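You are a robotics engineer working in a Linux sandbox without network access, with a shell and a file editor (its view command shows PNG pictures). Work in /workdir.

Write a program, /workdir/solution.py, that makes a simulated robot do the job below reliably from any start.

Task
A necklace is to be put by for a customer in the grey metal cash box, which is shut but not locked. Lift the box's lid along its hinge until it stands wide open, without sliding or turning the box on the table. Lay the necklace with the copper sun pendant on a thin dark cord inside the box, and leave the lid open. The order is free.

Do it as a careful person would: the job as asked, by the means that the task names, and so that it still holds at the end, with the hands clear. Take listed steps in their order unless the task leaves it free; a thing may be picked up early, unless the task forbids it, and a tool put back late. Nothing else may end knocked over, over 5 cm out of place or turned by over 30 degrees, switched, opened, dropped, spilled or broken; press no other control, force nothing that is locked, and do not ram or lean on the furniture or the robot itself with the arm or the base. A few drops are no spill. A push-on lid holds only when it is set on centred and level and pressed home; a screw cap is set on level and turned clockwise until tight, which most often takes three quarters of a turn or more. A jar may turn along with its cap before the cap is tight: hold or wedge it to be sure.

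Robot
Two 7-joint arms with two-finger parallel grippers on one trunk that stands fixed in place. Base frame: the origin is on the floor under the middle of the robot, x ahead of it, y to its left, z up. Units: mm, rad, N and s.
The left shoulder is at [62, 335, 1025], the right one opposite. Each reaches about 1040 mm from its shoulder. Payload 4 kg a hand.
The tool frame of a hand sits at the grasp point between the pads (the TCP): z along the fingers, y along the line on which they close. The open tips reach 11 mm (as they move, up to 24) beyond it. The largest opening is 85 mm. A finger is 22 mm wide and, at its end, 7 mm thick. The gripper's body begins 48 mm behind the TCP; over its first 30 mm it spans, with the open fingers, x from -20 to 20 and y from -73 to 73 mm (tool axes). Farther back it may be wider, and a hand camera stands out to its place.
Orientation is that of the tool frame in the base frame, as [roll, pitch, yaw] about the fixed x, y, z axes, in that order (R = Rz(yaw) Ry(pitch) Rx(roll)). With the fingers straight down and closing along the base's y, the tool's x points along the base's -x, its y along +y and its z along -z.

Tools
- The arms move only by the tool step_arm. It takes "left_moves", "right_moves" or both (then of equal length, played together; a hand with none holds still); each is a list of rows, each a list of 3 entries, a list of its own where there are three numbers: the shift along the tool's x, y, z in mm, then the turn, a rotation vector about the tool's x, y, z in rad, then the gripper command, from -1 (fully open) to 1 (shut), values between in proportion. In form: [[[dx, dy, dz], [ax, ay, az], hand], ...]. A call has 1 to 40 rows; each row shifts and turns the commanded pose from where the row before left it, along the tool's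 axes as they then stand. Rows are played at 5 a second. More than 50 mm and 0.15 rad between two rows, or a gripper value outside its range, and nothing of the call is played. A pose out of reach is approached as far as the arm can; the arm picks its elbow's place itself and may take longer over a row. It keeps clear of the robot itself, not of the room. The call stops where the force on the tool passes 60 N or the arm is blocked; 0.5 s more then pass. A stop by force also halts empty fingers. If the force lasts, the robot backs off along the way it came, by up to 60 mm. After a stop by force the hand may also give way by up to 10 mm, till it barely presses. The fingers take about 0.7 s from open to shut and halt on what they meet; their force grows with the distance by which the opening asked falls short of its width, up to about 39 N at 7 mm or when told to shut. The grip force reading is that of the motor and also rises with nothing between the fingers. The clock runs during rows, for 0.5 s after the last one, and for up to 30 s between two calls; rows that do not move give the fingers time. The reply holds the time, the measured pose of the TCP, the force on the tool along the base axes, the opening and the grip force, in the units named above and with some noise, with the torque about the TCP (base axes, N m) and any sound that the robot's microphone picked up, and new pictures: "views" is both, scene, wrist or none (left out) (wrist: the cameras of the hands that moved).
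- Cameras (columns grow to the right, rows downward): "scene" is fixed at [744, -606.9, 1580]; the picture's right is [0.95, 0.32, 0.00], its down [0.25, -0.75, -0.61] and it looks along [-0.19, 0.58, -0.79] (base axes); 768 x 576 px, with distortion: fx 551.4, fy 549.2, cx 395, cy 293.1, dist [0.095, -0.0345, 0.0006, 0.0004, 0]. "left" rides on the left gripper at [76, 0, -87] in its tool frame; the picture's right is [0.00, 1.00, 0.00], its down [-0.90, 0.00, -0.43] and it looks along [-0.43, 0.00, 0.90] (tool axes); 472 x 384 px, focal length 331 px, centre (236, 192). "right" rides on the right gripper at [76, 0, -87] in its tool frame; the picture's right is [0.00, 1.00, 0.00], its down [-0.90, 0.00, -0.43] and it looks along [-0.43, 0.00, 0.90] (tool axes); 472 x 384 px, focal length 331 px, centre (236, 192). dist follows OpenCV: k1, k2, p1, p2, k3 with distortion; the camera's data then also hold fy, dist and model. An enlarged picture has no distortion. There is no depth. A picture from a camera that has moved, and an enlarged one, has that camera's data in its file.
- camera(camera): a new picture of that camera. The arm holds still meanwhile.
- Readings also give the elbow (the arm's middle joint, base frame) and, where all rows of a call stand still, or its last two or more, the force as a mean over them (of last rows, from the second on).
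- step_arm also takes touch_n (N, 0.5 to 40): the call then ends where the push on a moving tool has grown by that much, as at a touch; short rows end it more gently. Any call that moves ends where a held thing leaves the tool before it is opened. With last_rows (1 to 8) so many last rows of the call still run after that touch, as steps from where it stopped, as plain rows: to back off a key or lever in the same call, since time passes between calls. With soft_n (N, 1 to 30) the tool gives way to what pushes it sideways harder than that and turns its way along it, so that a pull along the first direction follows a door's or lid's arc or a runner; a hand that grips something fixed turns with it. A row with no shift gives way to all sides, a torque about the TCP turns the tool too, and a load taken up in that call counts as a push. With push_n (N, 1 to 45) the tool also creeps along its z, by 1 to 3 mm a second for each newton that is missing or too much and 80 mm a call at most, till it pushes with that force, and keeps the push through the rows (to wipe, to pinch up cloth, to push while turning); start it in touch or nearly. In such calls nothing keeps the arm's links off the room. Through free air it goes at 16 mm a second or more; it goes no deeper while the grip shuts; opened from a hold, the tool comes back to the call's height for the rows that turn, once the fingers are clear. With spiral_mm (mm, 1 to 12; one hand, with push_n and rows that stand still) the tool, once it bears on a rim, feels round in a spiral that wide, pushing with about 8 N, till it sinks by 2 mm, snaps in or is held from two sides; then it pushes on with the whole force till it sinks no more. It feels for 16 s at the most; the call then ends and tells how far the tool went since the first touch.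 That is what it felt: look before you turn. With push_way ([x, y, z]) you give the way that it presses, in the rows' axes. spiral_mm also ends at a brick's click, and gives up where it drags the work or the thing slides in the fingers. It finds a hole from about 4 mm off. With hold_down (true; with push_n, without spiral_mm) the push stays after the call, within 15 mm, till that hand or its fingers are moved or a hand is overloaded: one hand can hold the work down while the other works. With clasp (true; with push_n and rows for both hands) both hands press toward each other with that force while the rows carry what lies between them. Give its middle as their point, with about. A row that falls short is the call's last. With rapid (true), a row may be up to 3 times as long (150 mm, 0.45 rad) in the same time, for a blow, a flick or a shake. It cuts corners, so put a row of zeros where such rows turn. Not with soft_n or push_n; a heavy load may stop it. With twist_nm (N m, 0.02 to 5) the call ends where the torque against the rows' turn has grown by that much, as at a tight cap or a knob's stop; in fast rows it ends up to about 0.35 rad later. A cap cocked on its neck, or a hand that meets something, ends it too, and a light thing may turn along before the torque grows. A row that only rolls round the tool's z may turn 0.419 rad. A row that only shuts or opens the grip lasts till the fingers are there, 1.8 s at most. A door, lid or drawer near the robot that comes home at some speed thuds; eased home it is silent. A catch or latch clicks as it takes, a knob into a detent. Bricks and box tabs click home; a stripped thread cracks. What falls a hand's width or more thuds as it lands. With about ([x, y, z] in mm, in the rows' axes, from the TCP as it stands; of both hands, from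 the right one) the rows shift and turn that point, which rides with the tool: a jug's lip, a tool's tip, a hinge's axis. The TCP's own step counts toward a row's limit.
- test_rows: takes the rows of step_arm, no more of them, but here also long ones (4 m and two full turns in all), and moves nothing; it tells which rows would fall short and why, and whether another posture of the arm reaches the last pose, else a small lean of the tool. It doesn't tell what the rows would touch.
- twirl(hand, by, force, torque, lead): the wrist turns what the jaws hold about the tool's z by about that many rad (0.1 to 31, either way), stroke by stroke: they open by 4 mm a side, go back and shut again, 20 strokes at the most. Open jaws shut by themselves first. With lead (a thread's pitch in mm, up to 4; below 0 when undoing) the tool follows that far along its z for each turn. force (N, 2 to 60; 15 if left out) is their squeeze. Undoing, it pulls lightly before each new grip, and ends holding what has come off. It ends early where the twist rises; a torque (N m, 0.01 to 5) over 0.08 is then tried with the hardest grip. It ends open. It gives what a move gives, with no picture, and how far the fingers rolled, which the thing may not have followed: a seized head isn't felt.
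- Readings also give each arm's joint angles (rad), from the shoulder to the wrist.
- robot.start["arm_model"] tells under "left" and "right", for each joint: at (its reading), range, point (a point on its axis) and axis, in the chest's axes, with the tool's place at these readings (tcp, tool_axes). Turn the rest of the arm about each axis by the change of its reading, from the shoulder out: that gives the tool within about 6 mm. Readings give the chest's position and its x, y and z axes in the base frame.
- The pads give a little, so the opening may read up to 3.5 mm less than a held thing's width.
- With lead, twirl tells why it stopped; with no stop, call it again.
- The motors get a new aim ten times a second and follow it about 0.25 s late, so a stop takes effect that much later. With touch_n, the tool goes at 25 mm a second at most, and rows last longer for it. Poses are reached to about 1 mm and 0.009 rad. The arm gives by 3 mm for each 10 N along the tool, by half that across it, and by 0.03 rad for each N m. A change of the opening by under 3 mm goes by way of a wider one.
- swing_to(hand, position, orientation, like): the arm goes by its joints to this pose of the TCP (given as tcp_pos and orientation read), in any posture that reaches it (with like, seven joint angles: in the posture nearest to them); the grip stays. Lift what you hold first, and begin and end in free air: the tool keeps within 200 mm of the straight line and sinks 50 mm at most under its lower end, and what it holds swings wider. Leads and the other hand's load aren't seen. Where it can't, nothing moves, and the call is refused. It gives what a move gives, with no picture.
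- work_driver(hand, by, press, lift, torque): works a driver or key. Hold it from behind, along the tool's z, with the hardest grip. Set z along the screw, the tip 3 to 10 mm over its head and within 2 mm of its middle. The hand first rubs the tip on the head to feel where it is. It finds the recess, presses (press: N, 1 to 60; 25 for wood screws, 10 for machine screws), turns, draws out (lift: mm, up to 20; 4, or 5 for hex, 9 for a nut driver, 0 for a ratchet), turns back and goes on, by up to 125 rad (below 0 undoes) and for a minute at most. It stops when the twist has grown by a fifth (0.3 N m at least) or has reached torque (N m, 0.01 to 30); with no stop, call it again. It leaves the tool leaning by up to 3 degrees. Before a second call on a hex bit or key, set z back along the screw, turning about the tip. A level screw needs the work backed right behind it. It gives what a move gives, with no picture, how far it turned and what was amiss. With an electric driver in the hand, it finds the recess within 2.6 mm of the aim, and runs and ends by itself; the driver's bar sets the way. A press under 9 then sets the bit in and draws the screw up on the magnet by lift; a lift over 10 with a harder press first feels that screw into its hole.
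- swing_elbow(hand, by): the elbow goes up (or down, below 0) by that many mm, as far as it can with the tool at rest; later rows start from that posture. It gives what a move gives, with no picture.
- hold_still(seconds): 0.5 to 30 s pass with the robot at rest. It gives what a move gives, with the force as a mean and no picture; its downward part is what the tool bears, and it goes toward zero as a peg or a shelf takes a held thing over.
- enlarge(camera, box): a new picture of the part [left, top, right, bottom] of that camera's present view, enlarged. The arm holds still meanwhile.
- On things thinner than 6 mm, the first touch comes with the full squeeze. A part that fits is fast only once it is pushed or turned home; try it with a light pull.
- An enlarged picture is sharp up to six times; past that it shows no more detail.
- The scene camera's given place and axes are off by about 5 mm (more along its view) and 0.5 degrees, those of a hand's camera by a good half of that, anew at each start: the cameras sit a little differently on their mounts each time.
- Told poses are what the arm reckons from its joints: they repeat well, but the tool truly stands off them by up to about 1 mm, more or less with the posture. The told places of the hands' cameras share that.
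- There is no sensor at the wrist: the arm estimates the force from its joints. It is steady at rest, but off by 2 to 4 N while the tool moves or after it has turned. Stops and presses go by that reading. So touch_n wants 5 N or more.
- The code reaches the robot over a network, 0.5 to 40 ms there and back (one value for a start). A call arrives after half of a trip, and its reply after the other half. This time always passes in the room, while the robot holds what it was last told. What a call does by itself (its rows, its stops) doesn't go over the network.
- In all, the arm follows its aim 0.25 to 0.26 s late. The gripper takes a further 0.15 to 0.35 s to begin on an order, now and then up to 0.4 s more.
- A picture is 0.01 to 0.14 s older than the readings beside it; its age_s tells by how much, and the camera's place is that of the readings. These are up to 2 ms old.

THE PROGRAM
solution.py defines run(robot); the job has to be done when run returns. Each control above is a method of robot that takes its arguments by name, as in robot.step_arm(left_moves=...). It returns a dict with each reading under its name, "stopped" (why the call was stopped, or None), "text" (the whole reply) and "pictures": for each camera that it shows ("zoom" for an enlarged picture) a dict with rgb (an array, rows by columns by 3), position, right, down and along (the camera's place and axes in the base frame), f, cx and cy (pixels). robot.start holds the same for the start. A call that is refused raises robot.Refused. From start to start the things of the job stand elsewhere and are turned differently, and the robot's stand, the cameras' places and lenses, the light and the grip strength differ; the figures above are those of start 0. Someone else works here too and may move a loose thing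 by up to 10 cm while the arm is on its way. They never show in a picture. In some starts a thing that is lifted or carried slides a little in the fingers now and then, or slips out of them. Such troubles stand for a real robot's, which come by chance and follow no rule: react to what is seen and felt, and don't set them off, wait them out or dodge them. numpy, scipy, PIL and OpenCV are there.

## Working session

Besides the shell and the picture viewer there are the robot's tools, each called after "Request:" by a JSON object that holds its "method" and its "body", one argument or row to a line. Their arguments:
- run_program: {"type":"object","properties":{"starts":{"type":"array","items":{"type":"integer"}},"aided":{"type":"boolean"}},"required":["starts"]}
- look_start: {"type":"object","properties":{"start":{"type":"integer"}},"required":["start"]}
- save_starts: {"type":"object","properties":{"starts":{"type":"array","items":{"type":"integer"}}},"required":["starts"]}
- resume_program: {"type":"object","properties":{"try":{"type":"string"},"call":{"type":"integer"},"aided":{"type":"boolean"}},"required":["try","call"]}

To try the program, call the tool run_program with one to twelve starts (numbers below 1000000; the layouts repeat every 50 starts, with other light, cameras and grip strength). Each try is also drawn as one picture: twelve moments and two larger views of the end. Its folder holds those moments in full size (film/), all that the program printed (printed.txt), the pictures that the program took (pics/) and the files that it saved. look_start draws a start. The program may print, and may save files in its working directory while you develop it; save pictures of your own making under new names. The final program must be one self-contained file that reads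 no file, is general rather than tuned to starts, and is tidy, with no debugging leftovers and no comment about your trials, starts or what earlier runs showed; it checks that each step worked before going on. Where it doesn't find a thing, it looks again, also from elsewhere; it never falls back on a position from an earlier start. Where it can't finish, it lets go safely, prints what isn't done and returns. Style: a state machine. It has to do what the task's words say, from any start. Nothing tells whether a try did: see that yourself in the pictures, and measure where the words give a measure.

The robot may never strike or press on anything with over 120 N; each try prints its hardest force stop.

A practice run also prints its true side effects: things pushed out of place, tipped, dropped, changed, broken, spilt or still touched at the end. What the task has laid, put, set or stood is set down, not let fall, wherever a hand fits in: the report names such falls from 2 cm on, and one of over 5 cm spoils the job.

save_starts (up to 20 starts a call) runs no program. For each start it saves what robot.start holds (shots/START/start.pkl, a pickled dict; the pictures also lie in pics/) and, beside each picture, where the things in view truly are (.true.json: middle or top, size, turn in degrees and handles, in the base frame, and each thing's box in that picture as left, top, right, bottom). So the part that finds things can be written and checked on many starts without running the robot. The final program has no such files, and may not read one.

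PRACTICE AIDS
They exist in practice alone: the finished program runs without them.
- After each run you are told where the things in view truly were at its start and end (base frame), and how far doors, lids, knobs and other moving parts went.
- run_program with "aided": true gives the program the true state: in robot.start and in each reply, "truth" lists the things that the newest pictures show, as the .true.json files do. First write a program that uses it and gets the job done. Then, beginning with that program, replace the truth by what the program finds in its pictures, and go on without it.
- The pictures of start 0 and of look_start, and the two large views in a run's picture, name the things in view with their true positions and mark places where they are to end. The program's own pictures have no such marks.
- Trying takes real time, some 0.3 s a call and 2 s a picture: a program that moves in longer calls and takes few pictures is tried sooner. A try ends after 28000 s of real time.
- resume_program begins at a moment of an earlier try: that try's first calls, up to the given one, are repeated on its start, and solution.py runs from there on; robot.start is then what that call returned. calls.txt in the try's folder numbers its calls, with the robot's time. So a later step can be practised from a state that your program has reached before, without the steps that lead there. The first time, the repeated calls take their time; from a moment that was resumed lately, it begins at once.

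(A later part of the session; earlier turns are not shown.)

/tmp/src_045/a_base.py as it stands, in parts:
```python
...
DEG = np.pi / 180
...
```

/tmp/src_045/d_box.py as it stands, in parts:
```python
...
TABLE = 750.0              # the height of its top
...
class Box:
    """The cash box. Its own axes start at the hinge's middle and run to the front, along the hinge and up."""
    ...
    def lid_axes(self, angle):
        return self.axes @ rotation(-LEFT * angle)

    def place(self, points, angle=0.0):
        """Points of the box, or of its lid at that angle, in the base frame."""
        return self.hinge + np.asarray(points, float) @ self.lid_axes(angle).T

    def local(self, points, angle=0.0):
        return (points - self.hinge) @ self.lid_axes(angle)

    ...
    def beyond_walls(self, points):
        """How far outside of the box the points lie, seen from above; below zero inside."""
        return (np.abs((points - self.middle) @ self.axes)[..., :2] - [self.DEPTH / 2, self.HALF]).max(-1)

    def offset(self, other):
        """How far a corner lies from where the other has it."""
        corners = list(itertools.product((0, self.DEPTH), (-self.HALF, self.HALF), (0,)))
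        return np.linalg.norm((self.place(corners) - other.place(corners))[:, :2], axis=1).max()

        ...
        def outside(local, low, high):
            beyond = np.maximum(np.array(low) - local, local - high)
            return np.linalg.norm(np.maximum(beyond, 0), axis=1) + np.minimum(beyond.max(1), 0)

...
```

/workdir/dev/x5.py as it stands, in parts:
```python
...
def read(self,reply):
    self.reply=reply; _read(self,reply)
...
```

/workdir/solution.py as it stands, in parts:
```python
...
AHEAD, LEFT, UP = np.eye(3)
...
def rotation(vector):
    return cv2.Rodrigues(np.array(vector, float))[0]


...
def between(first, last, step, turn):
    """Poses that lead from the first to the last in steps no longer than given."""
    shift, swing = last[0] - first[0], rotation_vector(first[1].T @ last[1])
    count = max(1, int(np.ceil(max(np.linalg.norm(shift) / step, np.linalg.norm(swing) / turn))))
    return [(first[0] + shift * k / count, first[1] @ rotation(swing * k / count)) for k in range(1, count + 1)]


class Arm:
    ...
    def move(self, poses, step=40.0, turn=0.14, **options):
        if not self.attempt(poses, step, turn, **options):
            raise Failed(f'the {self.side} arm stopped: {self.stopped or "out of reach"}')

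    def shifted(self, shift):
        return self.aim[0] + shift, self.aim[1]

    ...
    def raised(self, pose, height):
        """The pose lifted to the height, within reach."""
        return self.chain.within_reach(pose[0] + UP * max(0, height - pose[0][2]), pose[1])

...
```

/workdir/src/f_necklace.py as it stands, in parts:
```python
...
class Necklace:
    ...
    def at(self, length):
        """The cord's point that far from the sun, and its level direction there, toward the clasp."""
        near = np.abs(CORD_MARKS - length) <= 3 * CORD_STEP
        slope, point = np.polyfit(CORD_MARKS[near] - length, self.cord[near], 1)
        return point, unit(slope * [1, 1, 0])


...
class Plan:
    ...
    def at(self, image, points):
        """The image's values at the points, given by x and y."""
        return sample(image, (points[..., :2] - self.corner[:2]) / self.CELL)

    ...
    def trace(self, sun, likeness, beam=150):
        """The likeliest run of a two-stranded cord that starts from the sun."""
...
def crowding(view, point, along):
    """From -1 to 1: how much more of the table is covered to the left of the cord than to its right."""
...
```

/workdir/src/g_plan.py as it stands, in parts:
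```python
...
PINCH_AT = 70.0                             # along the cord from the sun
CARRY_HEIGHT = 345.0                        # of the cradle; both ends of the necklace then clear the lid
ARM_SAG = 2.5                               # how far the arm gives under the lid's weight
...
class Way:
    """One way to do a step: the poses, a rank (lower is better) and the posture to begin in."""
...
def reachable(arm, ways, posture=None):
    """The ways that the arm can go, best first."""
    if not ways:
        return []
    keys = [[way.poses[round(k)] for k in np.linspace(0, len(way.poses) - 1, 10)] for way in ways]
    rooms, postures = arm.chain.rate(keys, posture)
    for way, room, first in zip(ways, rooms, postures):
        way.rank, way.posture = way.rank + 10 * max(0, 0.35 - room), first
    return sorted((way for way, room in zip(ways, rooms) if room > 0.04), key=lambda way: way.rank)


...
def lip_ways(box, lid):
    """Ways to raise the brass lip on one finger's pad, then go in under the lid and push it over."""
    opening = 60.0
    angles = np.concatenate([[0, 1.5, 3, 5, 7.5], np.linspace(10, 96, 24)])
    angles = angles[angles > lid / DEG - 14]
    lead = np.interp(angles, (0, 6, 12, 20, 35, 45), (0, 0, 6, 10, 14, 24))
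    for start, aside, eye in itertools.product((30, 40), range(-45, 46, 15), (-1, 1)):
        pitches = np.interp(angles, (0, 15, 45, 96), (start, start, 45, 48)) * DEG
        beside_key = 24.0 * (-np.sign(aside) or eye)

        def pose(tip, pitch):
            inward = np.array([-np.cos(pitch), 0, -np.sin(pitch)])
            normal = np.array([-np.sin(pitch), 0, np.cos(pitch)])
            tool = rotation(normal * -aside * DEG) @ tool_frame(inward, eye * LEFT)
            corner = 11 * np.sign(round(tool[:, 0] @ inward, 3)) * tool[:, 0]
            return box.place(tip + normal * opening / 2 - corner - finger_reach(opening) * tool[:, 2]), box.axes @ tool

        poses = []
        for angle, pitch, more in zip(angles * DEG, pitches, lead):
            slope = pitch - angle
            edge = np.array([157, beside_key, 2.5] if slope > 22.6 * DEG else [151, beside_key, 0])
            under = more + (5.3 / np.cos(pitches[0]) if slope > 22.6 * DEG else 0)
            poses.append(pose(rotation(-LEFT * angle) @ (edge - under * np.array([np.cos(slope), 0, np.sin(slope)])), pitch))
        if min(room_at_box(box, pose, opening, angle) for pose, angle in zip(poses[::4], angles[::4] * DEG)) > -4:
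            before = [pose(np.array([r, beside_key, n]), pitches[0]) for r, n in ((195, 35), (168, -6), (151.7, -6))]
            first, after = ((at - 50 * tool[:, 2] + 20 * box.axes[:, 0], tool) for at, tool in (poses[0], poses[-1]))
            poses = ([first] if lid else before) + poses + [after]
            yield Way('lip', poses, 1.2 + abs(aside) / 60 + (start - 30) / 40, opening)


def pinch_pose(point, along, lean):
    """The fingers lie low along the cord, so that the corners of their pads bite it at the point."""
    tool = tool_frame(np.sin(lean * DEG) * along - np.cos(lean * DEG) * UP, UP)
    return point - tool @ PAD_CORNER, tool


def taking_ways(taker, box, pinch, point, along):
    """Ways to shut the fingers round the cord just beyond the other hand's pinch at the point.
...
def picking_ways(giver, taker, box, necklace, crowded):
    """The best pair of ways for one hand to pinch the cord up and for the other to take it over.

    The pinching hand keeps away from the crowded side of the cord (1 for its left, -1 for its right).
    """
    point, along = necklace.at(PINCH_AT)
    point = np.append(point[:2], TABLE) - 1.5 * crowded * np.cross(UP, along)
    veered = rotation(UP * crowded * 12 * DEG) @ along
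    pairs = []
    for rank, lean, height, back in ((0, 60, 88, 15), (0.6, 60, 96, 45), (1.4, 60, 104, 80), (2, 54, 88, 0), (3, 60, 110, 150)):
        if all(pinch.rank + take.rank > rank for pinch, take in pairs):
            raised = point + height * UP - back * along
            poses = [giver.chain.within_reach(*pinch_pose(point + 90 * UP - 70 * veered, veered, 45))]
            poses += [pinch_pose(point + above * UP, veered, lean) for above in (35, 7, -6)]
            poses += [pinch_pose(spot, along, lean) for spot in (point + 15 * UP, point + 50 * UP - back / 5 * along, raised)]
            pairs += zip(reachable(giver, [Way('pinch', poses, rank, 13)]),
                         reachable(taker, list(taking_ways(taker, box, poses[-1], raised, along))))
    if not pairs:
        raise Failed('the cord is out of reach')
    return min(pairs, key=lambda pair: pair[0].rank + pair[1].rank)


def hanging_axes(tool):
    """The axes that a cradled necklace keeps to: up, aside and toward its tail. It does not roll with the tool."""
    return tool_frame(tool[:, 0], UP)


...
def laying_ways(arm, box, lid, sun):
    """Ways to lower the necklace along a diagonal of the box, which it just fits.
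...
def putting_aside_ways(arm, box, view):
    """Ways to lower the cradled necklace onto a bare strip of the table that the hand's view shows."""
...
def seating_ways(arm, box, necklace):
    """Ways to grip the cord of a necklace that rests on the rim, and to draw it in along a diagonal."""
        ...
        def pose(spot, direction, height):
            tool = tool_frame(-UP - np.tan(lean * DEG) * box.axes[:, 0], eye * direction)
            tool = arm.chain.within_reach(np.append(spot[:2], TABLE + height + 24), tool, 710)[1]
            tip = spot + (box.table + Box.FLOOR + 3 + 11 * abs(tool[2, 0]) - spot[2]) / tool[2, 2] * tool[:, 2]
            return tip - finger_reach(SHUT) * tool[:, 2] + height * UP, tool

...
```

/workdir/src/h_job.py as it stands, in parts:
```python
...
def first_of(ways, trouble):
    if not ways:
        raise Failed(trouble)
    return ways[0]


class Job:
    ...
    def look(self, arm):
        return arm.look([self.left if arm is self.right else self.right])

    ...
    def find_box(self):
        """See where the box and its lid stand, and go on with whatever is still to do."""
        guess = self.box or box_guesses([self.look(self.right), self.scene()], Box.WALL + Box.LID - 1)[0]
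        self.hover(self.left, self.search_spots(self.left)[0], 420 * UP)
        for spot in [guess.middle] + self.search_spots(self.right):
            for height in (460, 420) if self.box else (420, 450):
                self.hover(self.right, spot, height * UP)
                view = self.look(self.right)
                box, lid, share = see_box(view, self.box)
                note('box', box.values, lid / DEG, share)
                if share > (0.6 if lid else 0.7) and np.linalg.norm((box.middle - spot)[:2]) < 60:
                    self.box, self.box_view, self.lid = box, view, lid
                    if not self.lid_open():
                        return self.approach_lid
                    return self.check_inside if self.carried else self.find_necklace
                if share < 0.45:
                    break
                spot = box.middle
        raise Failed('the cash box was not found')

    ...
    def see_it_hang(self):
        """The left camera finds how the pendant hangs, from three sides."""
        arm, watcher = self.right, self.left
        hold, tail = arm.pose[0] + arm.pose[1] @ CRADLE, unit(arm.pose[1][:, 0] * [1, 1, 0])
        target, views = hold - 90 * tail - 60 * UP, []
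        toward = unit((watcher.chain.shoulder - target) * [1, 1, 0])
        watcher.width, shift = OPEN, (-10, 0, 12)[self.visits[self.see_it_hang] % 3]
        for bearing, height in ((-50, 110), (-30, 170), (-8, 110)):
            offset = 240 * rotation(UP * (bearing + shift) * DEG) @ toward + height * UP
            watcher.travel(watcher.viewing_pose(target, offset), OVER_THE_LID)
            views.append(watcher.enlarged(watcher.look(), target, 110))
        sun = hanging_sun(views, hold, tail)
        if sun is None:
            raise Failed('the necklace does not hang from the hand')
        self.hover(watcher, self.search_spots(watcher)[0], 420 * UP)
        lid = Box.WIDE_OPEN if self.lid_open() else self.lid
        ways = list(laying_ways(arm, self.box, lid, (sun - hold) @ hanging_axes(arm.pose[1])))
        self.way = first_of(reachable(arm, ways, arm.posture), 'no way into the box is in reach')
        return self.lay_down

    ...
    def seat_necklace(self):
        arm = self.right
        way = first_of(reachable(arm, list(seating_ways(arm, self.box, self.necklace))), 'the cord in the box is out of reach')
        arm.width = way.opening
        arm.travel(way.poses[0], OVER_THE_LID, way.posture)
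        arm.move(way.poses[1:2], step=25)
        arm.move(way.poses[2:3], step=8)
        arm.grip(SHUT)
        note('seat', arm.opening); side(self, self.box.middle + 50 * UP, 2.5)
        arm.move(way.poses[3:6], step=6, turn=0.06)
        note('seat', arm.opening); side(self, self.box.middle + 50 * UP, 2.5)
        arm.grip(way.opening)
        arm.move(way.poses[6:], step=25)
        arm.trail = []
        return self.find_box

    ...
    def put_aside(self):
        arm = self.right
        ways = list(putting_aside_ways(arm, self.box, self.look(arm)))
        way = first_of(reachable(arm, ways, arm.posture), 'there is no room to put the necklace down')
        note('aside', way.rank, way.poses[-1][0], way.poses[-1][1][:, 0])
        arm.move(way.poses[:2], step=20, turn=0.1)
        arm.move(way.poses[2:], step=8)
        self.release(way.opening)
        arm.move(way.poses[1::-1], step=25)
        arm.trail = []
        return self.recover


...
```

View /tmp/m.png

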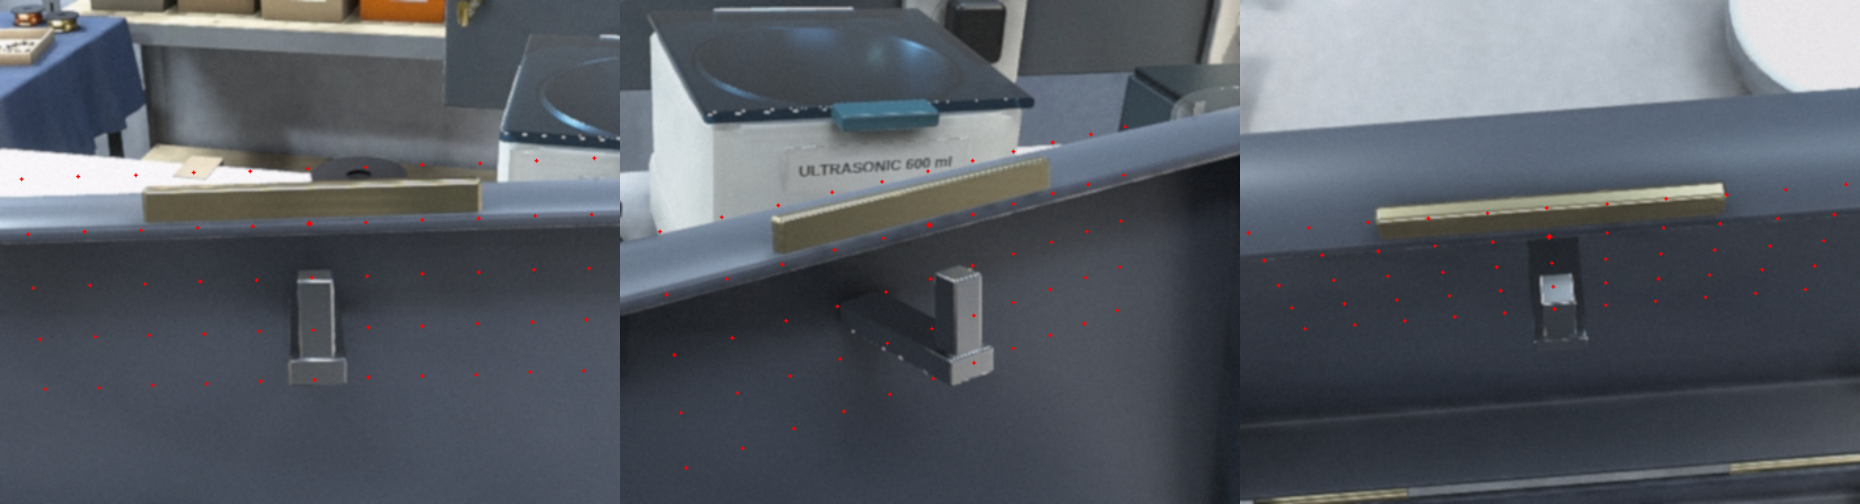

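```bash
cd /workdir && python3 - <<'E'
p='src/g_plan.py'; s=open(p).read()
s=s.replace('''"""Ways to raise the brass lip on one finger's pad, then go in under the lid and push it over."""''','''"""Ways to raise the brass lip on one finger's pad, then go in under the lid and push it over.

    The finger keeps to one side of the key and of the lock's hook inside the lid.
    """''')
s=s.replace("beside_key = 24.0 * (-np.sign(aside) or eye)","beside_lock = 21.0 * (-np.sign(aside) or eye)")
s=s.replace("corner = 11 * np.sign(round(tool[:, 0] @ inward, 3)) * tool[:, 0]","corner = 11 * abs(np.sin(aside * DEG)) * inward")
s=s.replace("beside_key","beside_lock")
open(p,'w').write(s)
E
sh dev/build.sh; cat src/e_seebox.py src/f_necklace.py; grep -h 'near lip' runs/0[3-5]*/printed.txt -H | sed 's/printed.txt://' | awk '{print $1,$4}' | sort -u -t_ -k2 | tr '\n' ' '
```

```text
def box_blocks(box, angle):
    """The box as blocks: (lid angle, lowest corner, highest corner)."""
    low, high = np.array([1, -Box.HALF, -Box.WALL]), np.array([Box.DEPTH, Box.HALF, Box.LID])
    if angle < 2 * DEG:
        return [(0.0, low, high)]
    return [(0.0, low, high * [1, 1, 0]), (angle, low * [1, 1, 0], high)]


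def in_sight(view, box, angle, points):
    """Which points neither the box nor a gripper hides."""
    seen = (sample(view.free, view.project(points)) > 0.99) & (view.depth(points) > 30)
    for tilt, low, high in box_blocks(box, angle):
        eye = box.local(view.position, tilt)
        rays = box.local(points, tilt) - eye + 1e-9
        near, far = (low + 1.5 - eye) / rays, (high - 1.5 - eye) / rays
        enter, leave = np.minimum(near, far).max(1), np.maximum(near, far).min(1)
        seen &= ~((enter < leave) & (enter < 1) & (leave > 0))
    return seen


def box_edges(view, box, angle):
    """Visible points of the box's edges in its own axes, their ways for edge_pixels, and their weights."""
    found = []
    for tilt, low, high in box_blocks(box, angle):
        eye = box.local(view.position, tilt)
        for along, signs in itertools.product(range(3), itertools.product((-1, 1), repeat=2)):
            out = np.insert(signs, along, 0)
            start = np.where(out > 0, high, low)
            facing = np.sum((eye - start) * out > 0)
            if facing:
                radius = EDGE_RADIUS if out[2] == 0 or start[2] > 1 else 0.0
                start = start - out * radius * (1 if facing == 1 else 0.3)
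                run = np.eye(3)[along]
                ends = box.place([start + 5 * run, start + run * (high - low - 5)], tilt)
                line = (*ends, radius if facing == 1 else 0, box.lid_axes(tilt) @ out)
                points, ways = view.outline([line], 5.0)
                found.append(np.column_stack([points, ways, np.full(len(points), 1.0 if facing == 1 else 0.4)]))
    found = np.vstack(found)
    found = found[in_sight(view, box, angle, found[:, :3])]
    return box.local(found[:, :3]), found[:, 3:9], found[:, 9]


def edge_support(view, box, angle):
    """How much of the box's edges shows as a step in the picture, and how much of them is in sight."""
    local, ways, weights = box_edges(view, box, angle)
    if not len(local):
        return np.zeros(2)
    strength = view.find_edges(*view.edge_pixels(box.place(local), ways), 2)[1]
    return np.array([weights @ np.clip(strength / 0.1 - 0.3, 0, 1), weights.sum()])


def edge_share(view, box, angle):
    found, sighted = edge_support(view, box, angle)
    return found / (sighted + 10)


def fit_box(views, box, angle):
    """The box moved onto the edges that the views show."""
    first = np.array([*box.middle[:2], TABLE, box.facing])
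    for reach in (10, 5, 2.5):
        marks = []
        for view in views:
            local, ways, weights = box_edges(view, box, angle)
            if len(local):
                pixels, normals = view.edge_pixels(box.place(local), ways)
                edges, strength = view.find_edges(pixels, normals, reach)
                marks.append((view, local, edges, normals, weights * np.clip(strength / 0.2 - 0.15, 0, 1)))

        def misfit(values):
            terms = [(values - first) / [30, 30, 0.5, 0.3]]
            for view, local, edges, normals, weights in marks:
                off = ((view.project(Box(*values).place(local)) - edges) * normals).sum(1)
                terms.append(weights * off / np.sqrt(1 + (3 * off / reach) ** 2) ** 0.8)
            return np.concatenate(terms)

        box = Box(*least_squares(misfit, box.values, x_scale=[1, 1, 1, 0.01], max_nfev=12).x)
    return box


def box_guesses(views, height, middle=(750, -200), reach=480, count=6):
    """Likely poses of the box within reach of the point, by its outline in the views laid flat at that height."""
    cell, size = 2.5, round((reach + 140) / 1.25)
    offsets = (np.arange(size) - size / 2) * cell
    flat = middle + np.dstack(np.meshgrid(offsets, offsets))
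    layers = []
    for view in views:
        pixels = view.project(np.dstack([flat, np.full((size, size), TABLE + height)]))
        shade = cv2.GaussianBlur(sample(view.log, pixels).mean(2), (0, 0), 1.0)
        free = cv2.erode(sample(view.free, pixels), np.ones((5, 5), np.uint8))
        layers.append((*np.gradient(shade)[::-1], free))
    bare = sum(free * (0.5 - np.tanh(np.hypot(dx, dy) / 0.03)) for dx, dy, free in layers)
    deep, long, guesses = round(75 / cell), round(Box.HALF / cell), []
    for facing in np.arange(0, 180, 3):
        turn = cv2.getRotationMatrix2D((size / 2, size / 2), float(facing), 1)

        def summed(image, width, height):
            return cv2.blur(cv2.warpAffine(image.astype(np.float32), turn, (size, size)), (width, height))

        def steps(normal):
            return sum(free * (np.tanh(np.abs(dx * normal[0] + dy * normal[1]) / 0.04) - 0.35) for dx, dy, free in layers)

        sides = summed(steps(heading(facing * DEG)), 3, 2 * long + 1)
        ends = summed(steps(heading((facing + 90) * DEG)), 2 * deep + 1, 3)
        score = (np.roll(sides, deep, 1) + np.roll(sides, -deep, 1) + 0.7 * (np.roll(ends, long, 0) + np.roll(ends, -long, 0))
                 + 4 * summed(bare, 2 * deep - 7, 2 * long - 7))
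        score[np.hypot(*np.meshgrid(offsets, offsets)) > reach] = -9
        for _ in range(3):
            row, column = np.unravel_index(score.argmax(), score.shape)
            place = middle + rotation(UP * facing * DEG)[:2, :2] @ [offsets[column], offsets[row]]
            guesses.append((score[row, column], Box(*place, TABLE, facing * DEG)))
            cv2.circle(score, (int(column), int(row)), 6, -9.0, -1)
    chosen = []
    for _, box in sorted(guesses, key=lambda guess: -guess[0]):
        if len(chosen) < count and all(box.offset(other) > 14 for other in chosen):
            chosen.append(box)
    return chosen


def brass_evidence(view, box):
    """How well the brass key, lip and hinges of the shut box show where this pose has them."""
    yellow = view.log[..., 1] - view.log[..., 2] - 0.5 * np.abs(view.log[..., 0] - view.log[..., 1] - 0.1)
    parts = [([(r, a, -16) for r in (170, 174, 178) for a in (-4, 0, 4)], 24, 1.0),
             ([(155, a, 5) for a in range(-24, 25, 6)], 62, 0.6)]
    parts += [([(-1, side * 66 + a, 0) for a in range(-12, 13, 3)], 40, 0.3) for side in (-1, 1)]
    total = 0.0
    for points, aside, weight in parts:
        rows = [box.place(points + LEFT * shift) for shift in (0, -aside, aside)]
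        seen = np.all([in_sight(view, box, 0, row) for row in rows], 0)
        here, left, right = (sample(yellow, view.project(row)) for row in rows)
        total += weight * np.mean(seen * (np.clip((here - np.maximum(left, right)) / 0.15, 0, 1) - 0.3))
    return total


def lid_angle(view, box):
    """The angle at which the lid's edges show best. A lid that is less than half open falls shut."""
    angles = np.append(0, np.arange(46, 101, 1.5)) * DEG
    return angles[np.argmax([edge_support(view, box, angle) @ [1, -0.5] for angle in angles])]


def see_box(view, known):
    """The box that best explains the view, its lid's angle, and the share of its edges that were found."""
    def best(guesses):
        boxes = [(fit_box([view], guess, angle), angle) for guess, angle in guesses]
        box = max(boxes, key=lambda fit: edge_support(view, *fit) @ [1, -0.6])[0]
        angle = lid_angle(view, box) if known else 0.0
        return box, angle, edge_share(view, box, angle)

    guesses = [(known, angle) for angle in (Box.WIDE_OPEN, lid_angle(view, known))] if known else []
    box, angle, share = best(guesses) if known else (None, 0.0, 0.0)
    if share < 0.7:
        guesses += [(guess, 0.0) for guess in box_guesses([view], Box.WALL + Box.LID - 1)]
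        for guess in box_guesses([view], Box.WALL, known.middle[:2], 120, 16) if known else []:
            guesses.append((min(guess, guess.turned_round(), key=known.offset), Box.WIDE_OPEN))
        box, angle, share = best(guesses)
    if angle == 0:
        lead = brass_evidence(view, box) - brass_evidence(view, box.turned_round())
        box, share = box if lead > 0 else box.turned_round(), min(share, 0.5 + abs(lead) / 2)
    return box, angle, share


# ---------------------------------------------------------------- the necklace

BEADS_LENGTH = 55.0        # from the sun's middle to where the bare cord begins
CORD_STEP = 5.0
CORD_MARKS = np.arange(BEADS_LENGTH, 236.0, CORD_STEP)
STRAND_GAPS = np.interp(CORD_MARKS, (62, 103, 143, 183), (10.0, 6.5, 3.0, 1.0))
CRADLE = np.array([0.0, 0.0, -15.0])        # where a cord rests behind the shut pads, in the tool's axes


@dataclass
class Necklace:
    """The sun pendant's place and likeness, points midway between the cord's strands, and how clearly they showed."""
    sun: np.ndarray
    likeness: float
    cord: np.ndarray
    clarity: np.ndarray

    @property
    def score(self):
        """High where a copper disc leads into two strands that draw together."""
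        return self.likeness + 2 * self.clarity[CORD_MARKS <= 140].mean()

    def at(self, length):
        """The cord's point that far from the sun, and its level direction there, toward the clasp."""
        near = np.abs(CORD_MARKS - length) <= 3 * CORD_STEP
        slope, point = np.polyfit(CORD_MARKS[near] - length, self.cord[near], 1)
        return point, unit(slope * [1, 1, 0])


def copper_spots(tint, free, pixel):
    """How much each place of a picture, with pixels of that size, looks like the middle of the pendant."""
    def blurred(image, width):
        return cv2.GaussianBlur(image.astype(np.float32), (0, 0), width / pixel)

    red, green, blue = np.moveaxis(blurred(tint, 1.0), 2, 0)
    copper = free * np.clip((red - green - 0.1) / 0.25, 0, 1) * np.clip((green - blue) / 0.15, 0, 1)
    return blurred(copper, 5.5) - 0.6 * blurred(copper, 14)


class Plan:
    """A view laid out flat round a point. Cords are sought where it is free, at the given contrast."""

    CELL = 0.6

    def __init__(self, view, middle, reach, contrast=0.2):
        self.contrast = contrast
        offsets = np.arange(-reach, reach, self.CELL)
        self.corner = middle - [reach, reach, 0]
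        grid = middle + np.dstack([*np.meshgrid(offsets, offsets), np.zeros((len(offsets),) * 2)])
        pixels = view.project(grid)
        self.free = cv2.erode(sample(view.free, pixels) * (view.depth(grid) > 30), np.ones((9, 9), np.uint8))
        self.grid, self.tint = grid, sample(view.tint, pixels)

    def at(self, image, points):
        """The image's values at the points, given by x and y."""
        return sample(image, (points[..., :2] - self.corner[:2]) / self.CELL)

    def blurred(self, image, width):
        return cv2.GaussianBlur(image.astype(np.float32), (0, 0), width / self.CELL)

    @cached_property
    def ridges(self):
        """Thin dark lines without a warm tint: their strength, and that by the cosine and sine of twice their angle."""
        dy, dx = np.gradient(self.blurred(self.tint.mean(2), 0.7), self.CELL)
        (yy, xy), xx = np.gradient(dy, self.CELL), np.gradient(dx, self.CELL, axis=1)
        warmth = self.blurred(self.tint[..., 0] - self.tint[..., 2], 1.0)
        weight = self.free * np.clip((0.35 - warmth) / 0.25, 0, 1)
        return (np.dstack([(xx + yy) / 2, (yy - xx) / 2, -xy]) * weight[..., None]).astype(np.float32)

    @cached_property
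    def bare(self):
        """1 where nothing but the table shows."""
        return (np.abs(self.tint).max(2) < 0.4) * self.free

    def line_strength(self, points, angles):
        """From 0 to 1, how clearly a thin dark line runs through each point at its angle."""
        mean, cosine, sine = np.moveaxis(self.at(self.ridges, points), -1, 0)
        turned = cosine * np.cos(2 * angles) + sine * np.sin(2 * angles)
        return np.tanh(np.maximum(mean + turned - np.abs(mean - turned), 0) / self.contrast)

    def cord_strength(self, points, angles, gap):
        """From 0 to 1, how clearly two strands, up to the gap apart, run past each point at its angle."""
        ahead = np.stack([np.cos(angles), np.sin(angles)], -1)
        aside = np.outer([1.0, 0.8, 0.5, 0.0], [-gap / 2, gap / 2])[..., None, None] * (ahead[:, ::-1] * [-1, 1])
        points = points[:, :2] + aside + np.array([-1.7, 0, 1.7])[:, None, None, None, None] * ahead
        strands = self.line_strength(points, angles).mean(0)
        return ((strands.min(1) + strands.mean(1)) / 2 * np.array([1, 0.97, 0.85, 1 - gap / 30])[:, None]).max(0)

    def suns(self, count):
        """Places of copper discs of the pendant's size with their likeness, the clearest first."""
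        score, found = copper_spots(self.tint, self.free, self.CELL), []
        while len(found) < count and score.max() > 0.2:
            row, column = np.unravel_index(score.argmax(), score.shape)
            found.append((self.grid[row, column], float(score[row, column])))
            cv2.circle(score, (int(column), int(row)), int(16 / self.CELL), 0.0, -1)
        return found

    def trace(self, sun, likeness, beam=150):
        """The likeliest run of a two-stranded cord that starts from the sun."""
        bearings, bends = (a.ravel() for a in np.meshgrid(np.arange(0, 360, 0.75) * DEG, np.arange(-30, 31, 10) * DEG))
        angles, scores = bearings + bends, -np.abs(bends)
        paths = (sun[:2] + BEADS_LENGTH * np.column_stack([np.cos(bearings), np.sin(bearings)]))[:, None]
        clarity = np.zeros((len(paths), 0))
        turns = np.array([-24, -13, -6, -2.5, 0, 2.5, 6, 13, 24]) * DEG
        for gap in STRAND_GAPS:
            seen = self.cord_strength(paths[:, -1], angles, gap)
            scores, clarity = scores + seen, np.column_stack([clarity, seen])
            order = np.argsort(-scores)
            cells = np.column_stack([paths[order, -1] / 0.7, angles[order] / (5 * DEG)]).round() @ [1e7, 1e3, 1]
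            keep = order[np.sort(np.unique(cells, return_index=True)[1])[:beam * max(1, 6 - clarity.shape[1])]]
            best = Necklace(sun, likeness, np.insert(paths[keep[0]], 2, sun[2], 1), clarity[keep[0]])
            parents, turn = np.repeat(keep, len(turns)), np.tile(turns, len(keep))
            angles, scores, clarity = angles[parents] + turn, scores[parents] - 4 * turn ** 2, clarity[parents]
            ends = paths[parents, -1] + CORD_STEP * np.column_stack([np.cos(angles), np.sin(angles)])
            paths = np.concatenate([paths[parents], ends[:, None]], 1)
        return best


def necklace_guesses(view, middle, reach):
    """What may be the necklace on the table within reach of the point, the likeliest first."""
    plan = Plan(view, np.append(middle[:2], TABLE + 1.5), reach)
    return sorted((plan.trace(*sun) for sun in plan.suns(24)), key=lambda necklace: -necklace.score)


def necklace_in_box(views, box):
    """The necklace as the clearer of two views into the box shows it, or None; and whether both its ends are on the floor."""
    floor, sights = box.middle + (Box.FLOOR + 1.5) * UP, {}
    for view in views:
        view.position += (box.middle - fit_box([view], box, Box.WIDE_OPEN).middle) * [1, 1, 0]
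        plan = Plan(view, floor, 230, contrast=0.05)
        sights[view] = plan, [sun for sun in plan.suns(24) if box.beyond_walls(sun[0]) < 70]
        rim = view.at_height(plan.grid, box.hinge[2])
        plan.free *= (np.abs(box.beyond_walls(plan.grid) + 3) > 5) & (np.abs(box.beyond_walls(rim)) > 6) & (box.local(rim)[..., 0] > 0)
    guesses = [(sights[view][0].trace(*sun), view, other) for view, other in (views, views[::-1]) for sun in sights[view][1]]
    guesses = [guess for guess in guesses if np.sum(guess[0].clarity[box.beyond_walls(guess[0].cord) < 0] > 0.6) >= 14]
    if not guesses:
        return None, False
    found, view, other = max(guesses, key=lambda guess: guess[0].likeness + 2 * guess[0].clarity.mean())
    (plan, suns), tail = sights[other], CORD_MARKS >= 200
    runs = np.gradient(found.cord[tail], axis=0)
    matches = [plan.cord_strength(other.at_height(view.at_height(found.cord[tail], floor[2] + rise), floor[2]),
                                  np.arctan2(runs[:, 1], runs[:, 0]), STRAND_GAPS[-1]) for rise in range(-10, 19, 2)]
    tail_down = np.minimum(matches, found.clarity[tail]).mean(1).max() > 0.33
    note('inside', found.likeness, np.sum(found.clarity > 0.6), np.minimum(matches, found.clarity[tail]).mean(1).max(), 2*np.minimum(matches, found.clarity[tail]).mean(1).argmax()-10, min([99]+[np.linalg.norm(sun - found.sun) for sun, _ in suns]))
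    return found, tail_down and any(np.linalg.norm(sun - found.sun) < 10 for sun, _ in suns)


def cord_in_hand(view, pose):
    """Whether a hand's own camera sees a dark cord run out from behind its shut pads."""
    column, row = view.project(pose[0] + pose[1] @ (CRADLE + 11 * AHEAD))
    slope, bend, rise = np.meshgrid(np.arange(-0.4, 0.4, 0.01), np.arange(-6, 7) * 1e-4, np.arange(130, row - 2, 4))
    pixels = np.stack([column + (slope + bend * (rise - 200)) * rise, row - rise], -1)
    shade = cv2.GaussianBlur(view.log.mean(2), (0, 0), 2.0)
    left, middle, right = (sample(shade, pixels + [aside, 0]) for aside in (-13, 0, 13))
    return np.clip((np.minimum(left, right) - middle) / 0.4, 0, 1).mean(-1).max() > 0.65


def crowding(view, point, along):
    """From -1 to 1: how much more of the table is covered to the left of the cord than to its right."""
    plan = Plan(view, point, 70)
    covered = plan.free - plan.bare
    runs, sides = np.meshgrid(np.arange(-40, 20), np.arange(18, 40))
    left, right = (plan.at(covered, point + runs[..., None] * along + side * sides[..., None] * np.cross(UP, along)).mean()
                   for side in (1, -1))
    return np.clip((left - right) / 0.3, -1, 1)


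def hanging_sun(views, hold, tail):
    """Where all the views show the pendant, hanging from the hold on the side away from the tail; or None."""
    offsets = np.mgrid[-180:10:2.5, -80:81:2.5, -180:40:2.5].reshape(3, -1).T
    lengths = np.linalg.norm(offsets, axis=1)
    offsets = offsets[(lengths > 55) & (lengths < 180) & (np.abs(offsets[:, 1]) < 20 - offsets[:, 0])]
    places = hold + offsets @ tool_frame(UP, tail).T
    spots = np.array([sample(copper_spots(view.tint, view.free, view.depth(places.mean(0)) / view.focal[0]),
                             view.project(places)) for view in views])
    scores = (spots.mean(0) + spots.min(0)) / 2
    note('hang', spots[:, scores.argmax()], offsets[scores.argmax()])
    return places[scores.argmax()] if scores.max() > 0.14 else None


runs/042_start1/ 1.7 runs/042_start10/ 1.45 runs/055_start100027/ 1.95 runs/055_start110010/ 1.45 runs/052_start126/ 1.45 runs/052_start126/ 1.95 runs/042_start13/ 1.2 runs/042_start15/ 1.7 runs/041_start17/ 1.2 runs/055_start20001/ 1.7 runs/047_start2016/ 1.7 runs/054_start228/ 1.45 runs/054_start229/ 1.7 runs/047_start3017/ 1.2 runs/047_start5019/ 1.95 runs/055_start60007/ 1.45 runs/042_start7/ 1.45 runs/055_start70008/ 1.2 runs/047_start7021/ 1.7 runs/036_start8/ 1.2 runs/042_start9/ 1.7 runs/055_start90025/ 1.7 
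```

```bash
cd /workdir && cp -r src /tmp/src_061 && python3 - <<'E'
import re,glob
for p in sorted(glob.glob('src/*.py')):
    L=open(p).read().split('\n')
    L=[l for l in L if not re.match(r"\s*(necklace\.score > 1\.8 and )?note\(",l)]
    s='\n'.join(L).strip('\n')+'\n'
    if not p.endswith('a_base.py'): s='\n\n'+s
    open(p,'w').write(s)
E
cat src/*.py > /tmp/final.py; awk 'length>120{print FILENAME":"FNR": "$0}' src/*.py; python3 -m pyflakes /tmp/final.py; python3 -m pycodestyle --max-line-length=120 /tmp/final.py | head
```

```text
src/d_box.py:56:         return np.minimum(walls, outside(self.local(points, angle), (1, -self.HALF, 0), (self.DEPTH, self.HALF, self.LID)))
src/e_seebox.py:102:             return sum(free * (np.tanh(np.abs(dx * normal[0] + dy * normal[1]) / 0.04) - 0.35) for dx, dy, free in layers)
src/e_seebox.py:106:         score = (np.roll(sides, deep, 1) + np.roll(sides, -deep, 1) + 0.7 * (np.roll(ends, long, 0) + np.roll(ends, -long, 0))
src/f_necklace.py:128:     """The necklace as the clearer of two views into the box shows it, or None; and whether both its ends are on the floor."""
src/f_necklace.py:135:         plan.free *= (np.abs(box.beyond_walls(plan.grid) + 3) > 5) & (np.abs(box.beyond_walls(rim)) > 6) & (box.local(rim)[..., 0] > 0)
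src/f_necklace.py:136:     guesses = [(sights[view][0].trace(*sun), view, other) for view, other in (views, views[::-1]) for sun in sights[view][1]]
src/f_necklace.py:164:     left, right = (plan.at(covered, point + runs[..., None] * along + side * sides[..., None] * np.cross(UP, along)).mean()
src/g_plan.py:66:         poses = [(box.place(Box.BAR - depth * tool[:, 2], angle) + ARM_SAG * (angle > 0) * UP, box.lid_axes(angle) @ tool)
src/g_plan.py:99:             poses.append(pose(rotation(-LEFT * angle) @ (edge - under * np.array([np.cos(slope), 0, np.sin(slope)])), pitch))
src/g_plan.py:135:                 yield Way('take', poses, (gap - 41) / 20 + abs(pitch - 35) / 50 + 2 * slant ** 2 + max(0, 60 - room) / 20, opening)
src/g_plan.py:147:     for rank, lean, height, back in ((0, 60, 88, 15), (0.6, 60, 96, 45), (1.4, 60, 104, 80), (2, 54, 88, 0), (3, 60, 110, 150)):
src/g_plan.py:152:             poses += [pinch_pose(spot, along, lean) for spot in (point + 15 * UP, point + 50 * UP - back / 5 * along, raised)]
src/g_plan.py:170:     return [arm.raised(pose, min(goal[2], pose[0][2] + 60 * k)) for k, pose in enumerate(between(arm.aim, (goal, tool), 100, 0.5), 1)]
src/g_plan.py:192:         for height, back in ((CARRY_HEIGHT, 20), (drop + 130, 20), (drop + 85, 20), (drop + 38, 20), (drop + 28, 0), (0, 5)):
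src/h_job.py:159:                 self.crowded = crowding(view, *self.necklace.at(PINCH_AT)) * (1, 2, 1.5)[self.visits[self.pinch_cord] % 3]
src/h_job.py:210:         taker.move([taker.raised(taker.shifted(-50 * taker.aim[1][:, 0]), TABLE + height) for height in (130, 210)], step=15)
src/h_job.py:269:         way = first_of(reachable(arm, list(seating_ways(arm, self.box, self.necklace))), 'the cord in the box is out of reach')
python3.13: No module named pyflakes
python3.13: No module named pycodestyle
```

```bash
cd /workdir && cat > /tmp/tidy.py <<'E'
def sub(p, pairs):
    s=open(p).read()
    for a,b in pairs:
        assert s.count(a)==1,(p,a,s.count(a))
        s=s.replace(a,b)
    open(p,'w').write(s)

sub('src/d_box.py',[
("""        return np.minimum(walls, outside(self.local(points, angle), (1, -self.HALF, 0), (self.DEPTH, self.HALF, self.LID)))
""","""        lid = outside(self.local(points, angle), (1, -self.HALF, 0), (self.DEPTH, self.HALF, self.LID))
        return np.minimum(walls, lid)
""")])
sub('src/e_seebox.py',[
("""            return sum(free * (np.tanh(np.abs(dx * normal[0] + dy * normal[1]) / 0.04) - 0.35) for dx, dy, free in layers)
""","""            return sum(free * (np.tanh(np.abs(dx * normal[0] + dy * normal[1]) / 0.04) - 0.35)
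                       for dx, dy, free in layers)
"""),
("""        score = (np.roll(sides, deep, 1) + np.roll(sides, -deep, 1) + 0.7 * (np.roll(ends, long, 0) + np.roll(ends, -long, 0))
""","""        score = (np.roll(sides, deep, 1) + np.roll(sides, -deep, 1)
                 + 0.7 * (np.roll(ends, long, 0) + np.roll(ends, -long, 0))
""")])
sub('src/f_necklace.py',[
('''    """The necklace as the clearer of two views into the box shows it, or None; and whether both its ends are on the floor."""
''','''    """The necklace that two views into the box show, or None; and whether both its ends are on the floor."""
'''),
("""        plan.free *= (np.abs(box.beyond_walls(plan.grid) + 3) > 5) & (np.abs(box.beyond_walls(rim)) > 6) & (box.local(rim)[..., 0] > 0)
    guesses = [(sights[view][0].trace(*sun), view, other) for view, other in (views, views[::-1]) for sun in sights[view][1]]
""","""        off_the_edges = (np.abs(box.beyond_walls(plan.grid) + 3) > 5) & (np.abs(box.beyond_walls(rim)) > 6)
        plan.free *= off_the_edges & (box.local(rim)[..., 0] > 0)
    guesses = [(sights[view][0].trace(*sun), view, other)
               for view, other in (views, views[::-1]) for sun in sights[view][1]]
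"""),
("""    runs, sides = np.meshgrid(np.arange(-40, 20), np.arange(18, 40))
    left, right = (plan.at(covered, point + runs[..., None] * along + side * sides[..., None] * np.cross(UP, along)).mean()
""","""    runs, sides = np.mgrid[-40:20, 18:40][..., None]
    left, right = (plan.at(covered, point + runs * along + side * sides * np.cross(UP, along)).mean()
""")])
sub('src/g_plan.py',[
('''    """The ways that the arm can go, best first."""
''','''    """The ways that the arm can go, best first."""
    ways = list(ways)
'''),
("""        poses = [(box.place(Box.BAR - depth * tool[:, 2], angle) + ARM_SAG * (angle > 0) * UP, box.lid_axes(angle) @ tool)
                 for tool, angle in zip(tools, angles)]
""","""        poses = [(box.place(Box.BAR - depth * tool[:, 2], angle) + ARM_SAG * (angle > 0) * UP,
                  box.lid_axes(angle) @ tool) for tool, angle in zip(tools, angles)]
"""),
("""            poses.append(pose(rotation(-LEFT * angle) @ (edge - under * np.array([np.cos(slope), 0, np.sin(slope)])), pitch))
""","""            fingertip = edge - under * np.array([np.cos(slope), 0, np.sin(slope)])
            poses.append(pose(rotation(-LEFT * angle) @ fingertip, pitch))
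"""),
("""                yield Way('take', poses, (gap - 41) / 20 + abs(pitch - 35) / 50 + 2 * slant ** 2 + max(0, 60 - room) / 20, opening)
""","""                rank = (gap - 41) / 20 + abs(pitch - 35) / 50 + 2 * slant ** 2 + max(0, 60 - room) / 20
                yield Way('take', poses, rank, opening)
"""),
("""    for rank, lean, height, back in ((0, 60, 88, 15), (0.6, 60, 96, 45), (1.4, 60, 104, 80), (2, 54, 88, 0), (3, 60, 110, 150)):
""","""    for rank, lean, height, back in ((0, 60, 88, 15), (0.6, 60, 96, 45), (1.4, 60, 104, 80),
                                     (2, 54, 88, 0), (3, 60, 110, 150)):
"""),
("""            poses += [pinch_pose(spot, along, lean) for spot in (point + 15 * UP, point + 50 * UP - back / 5 * along, raised)]
""","""            poses += [pinch_pose(spot, along, lean)
                      for spot in (point + 15 * UP, point + 50 * UP - back / 5 * along, raised)]
"""),
("reachable(taker, list(taking_ways(taker, box, poses[-1], raised, along))))","reachable(taker, taking_ways(taker, box, poses[-1], raised, along)))"),
("""    return [arm.raised(pose, min(goal[2], pose[0][2] + 60 * k)) for k, pose in enumerate(between(arm.aim, (goal, tool), 100, 0.5), 1)]
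""","""    straight = between(arm.aim, (goal, tool), 100, 0.5)
    return [arm.raised(pose, min(goal[2], pose[0][2] + 60 * k)) for k, pose in enumerate(straight, 1)]
"""),
("""        for height, back in ((CARRY_HEIGHT, 20), (drop + 130, 20), (drop + 85, 20), (drop + 38, 20), (drop + 28, 0), (0, 5)):
""","""        for height, back in ((CARRY_HEIGHT, 20), (drop + 130, 20), (drop + 85, 20),
                             (drop + 38, 20), (drop + 28, 0), (0, 5)):
""")])
sub('src/h_job.py',[
("""                self.crowded = crowding(view, *self.necklace.at(PINCH_AT)) * (1, 2, 1.5)[self.visits[self.pinch_cord] % 3]
""","""                caution = (1, 2, 1.5)[self.visits[self.pinch_cord] % 3]
                self.crowded = caution * crowding(view, *self.necklace.at(PINCH_AT))
"""),
("""        taker.move([taker.raised(taker.shifted(-50 * taker.aim[1][:, 0]), TABLE + height) for height in (130, 210)], step=15)
""","""        toward_sun = taker.shifted(-50 * taker.aim[1][:, 0])
        taker.move([taker.raised(toward_sun, TABLE + height) for height in (130, 210)], step=15)
"""),
("""        way = first_of(reachable(arm, list(seating_ways(arm, self.box, self.necklace))), 'the cord in the box is out of reach')
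""","""        ways = seating_ways(arm, self.box, self.necklace)
        way = first_of(reachable(arm, ways), 'the cord in the box is out of reach')
"""),
("ways = list(laying_ways(arm, self.box, lid, (sun - hold) @ hanging_axes(arm.pose[1])))","ways = laying_ways(arm, self.box, lid, (sun - hold) @ hanging_axes(arm.pose[1]))"),
("ways = list(putting_aside_ways(arm, self.box, self.look(arm)))","ways = putting_aside_ways(arm, self.box, self.look(arm))"),
("""                    self.box, self.box_view, self.lid = box, view, lid
""","""                    if self.box and box.offset(self.box) > 6:
                        print(f'find_box: the box stands {box.offset(self.box):.0f} mm from where it was')
                    self.box, self.box_view, self.lid = box, view, lid
""")])
E
python3 /tmp/tidy.py && cat src/*.py > solution.py && awk 'length>120{print FNR": "$0}' solution.py; cat > dev/lint.py <<'E'
import ast,sys,builtins,symtable,collections,re
src=open('solution.py').read(); tree=ast.parse(src)
top=symtable.symtable(src,'s','exec'); defined={s.get_name() for s in top.get_symbols() if s.is_assigned() or s.is_imported() or s.is_namespace()}
def walk(t):
    for s in t.get_symbols():
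        if s.is_global() and s.is_referenced() and s.get_name() not in defined and not hasattr(builtins,s.get_name()): print('undefined',s.get_name(),t.get_name())
    for c in t.get_children(): walk(c)
walk(top)
loads=collections.Counter([n.id for n in ast.walk(tree) if isinstance(n,ast.Name) and isinstance(n.ctx,ast.Load)]+[n.attr for n in ast.walk(tree) if isinstance(n,ast.Attribute) and isinstance(n.ctx,ast.Load)])
for d in defined:
    if not loads[d]: print('unused global',d)
sig={}
for n in ast.walk(tree):
    if isinstance(n,ast.FunctionDef):
        if not loads[n.name] and not n.name.startswith('__'): print('unused def',n.name)
        l={x.id for x in ast.walk(n) if isinstance(x,ast.Name) and isinstance(x.ctx,ast.Load)}
        st={x.id for x in ast.walk(n) if isinstance(x,ast.Name) and isinstance(x.ctx,ast.Store)}|{a.arg for a in n.args.args}
        for u in st-l-{'_','self'}: print('unused local',u,'in',n.name)
        a=[x.arg for x in n.args.args if x.arg!='self']; sig.setdefault(n.name,[]).append((len(a)-len(n.args.defaults),len(a),bool(n.args.kwarg)))
    if isinstance(n,ast.Attribute) and isinstance(n.ctx,ast.Store) and not loads[n.attr]: print('unused attr',n.attr)
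for n in ast.walk(tree):
    if isinstance(n,ast.Call) and not any(isinstance(a,ast.Starred) for a in n.args):
        name=getattr(n.func,'id',None) or getattr(n.func,'attr',None)
        k=len(n.args)+len(n.keywords)
        if name in sig and not any(lo<=k<=hi or kw for lo,hi,kw in sig[name]): print('arity',name,n.lineno)
print(len(src.split('\n')),'lines')
E
python3 dev/lint.py; grep -n '#' solution.py | grep -v -- '-----'
```

```text
unused local box in box_blocks
arity solve 245
1380 lines
209:HAND_LENGTH = 310.0        # from the wrist's centre to the TCP
297:        self.trail = []        # poses and openings since the hand was last free of the work
430:TABLE = 750.0              # the height of its top
649:BEADS_LENGTH = 55.0        # from the sun's middle to where the bare cord begins
653:CRADLE = np.array([0.0, 0.0, -15.0])        # where a cord rests behind the shut pads, in the tool's axes
830:PINCH_AT = 70.0                             # along the cord from the sun
831:CARRY_HEIGHT = 345.0                        # of the cradle; both ends of the necklace then clear the lid
832:ARM_SAG = 2.5                               # how far the arm gives under the lid's weight
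1120:    # helpers
1160:    # states
```

```bash
cd /workdir && sed -i 's/box_blocks(box, angle)/box_blocks(angle)/' src/e_seebox.py && cat src/*.py > solution.py && python3 dev/lint.py && grep -n box_blocks solution.py && md5sum solution.py
```

```text
arity solve 245
1380 lines
485:def box_blocks(angle):
496:    for tilt, low, high in box_blocks(angle):
508:    for tilt, low, high in box_blocks(angle):
7b0a551b659f0005e13a61456e7535ac  solution.py
```

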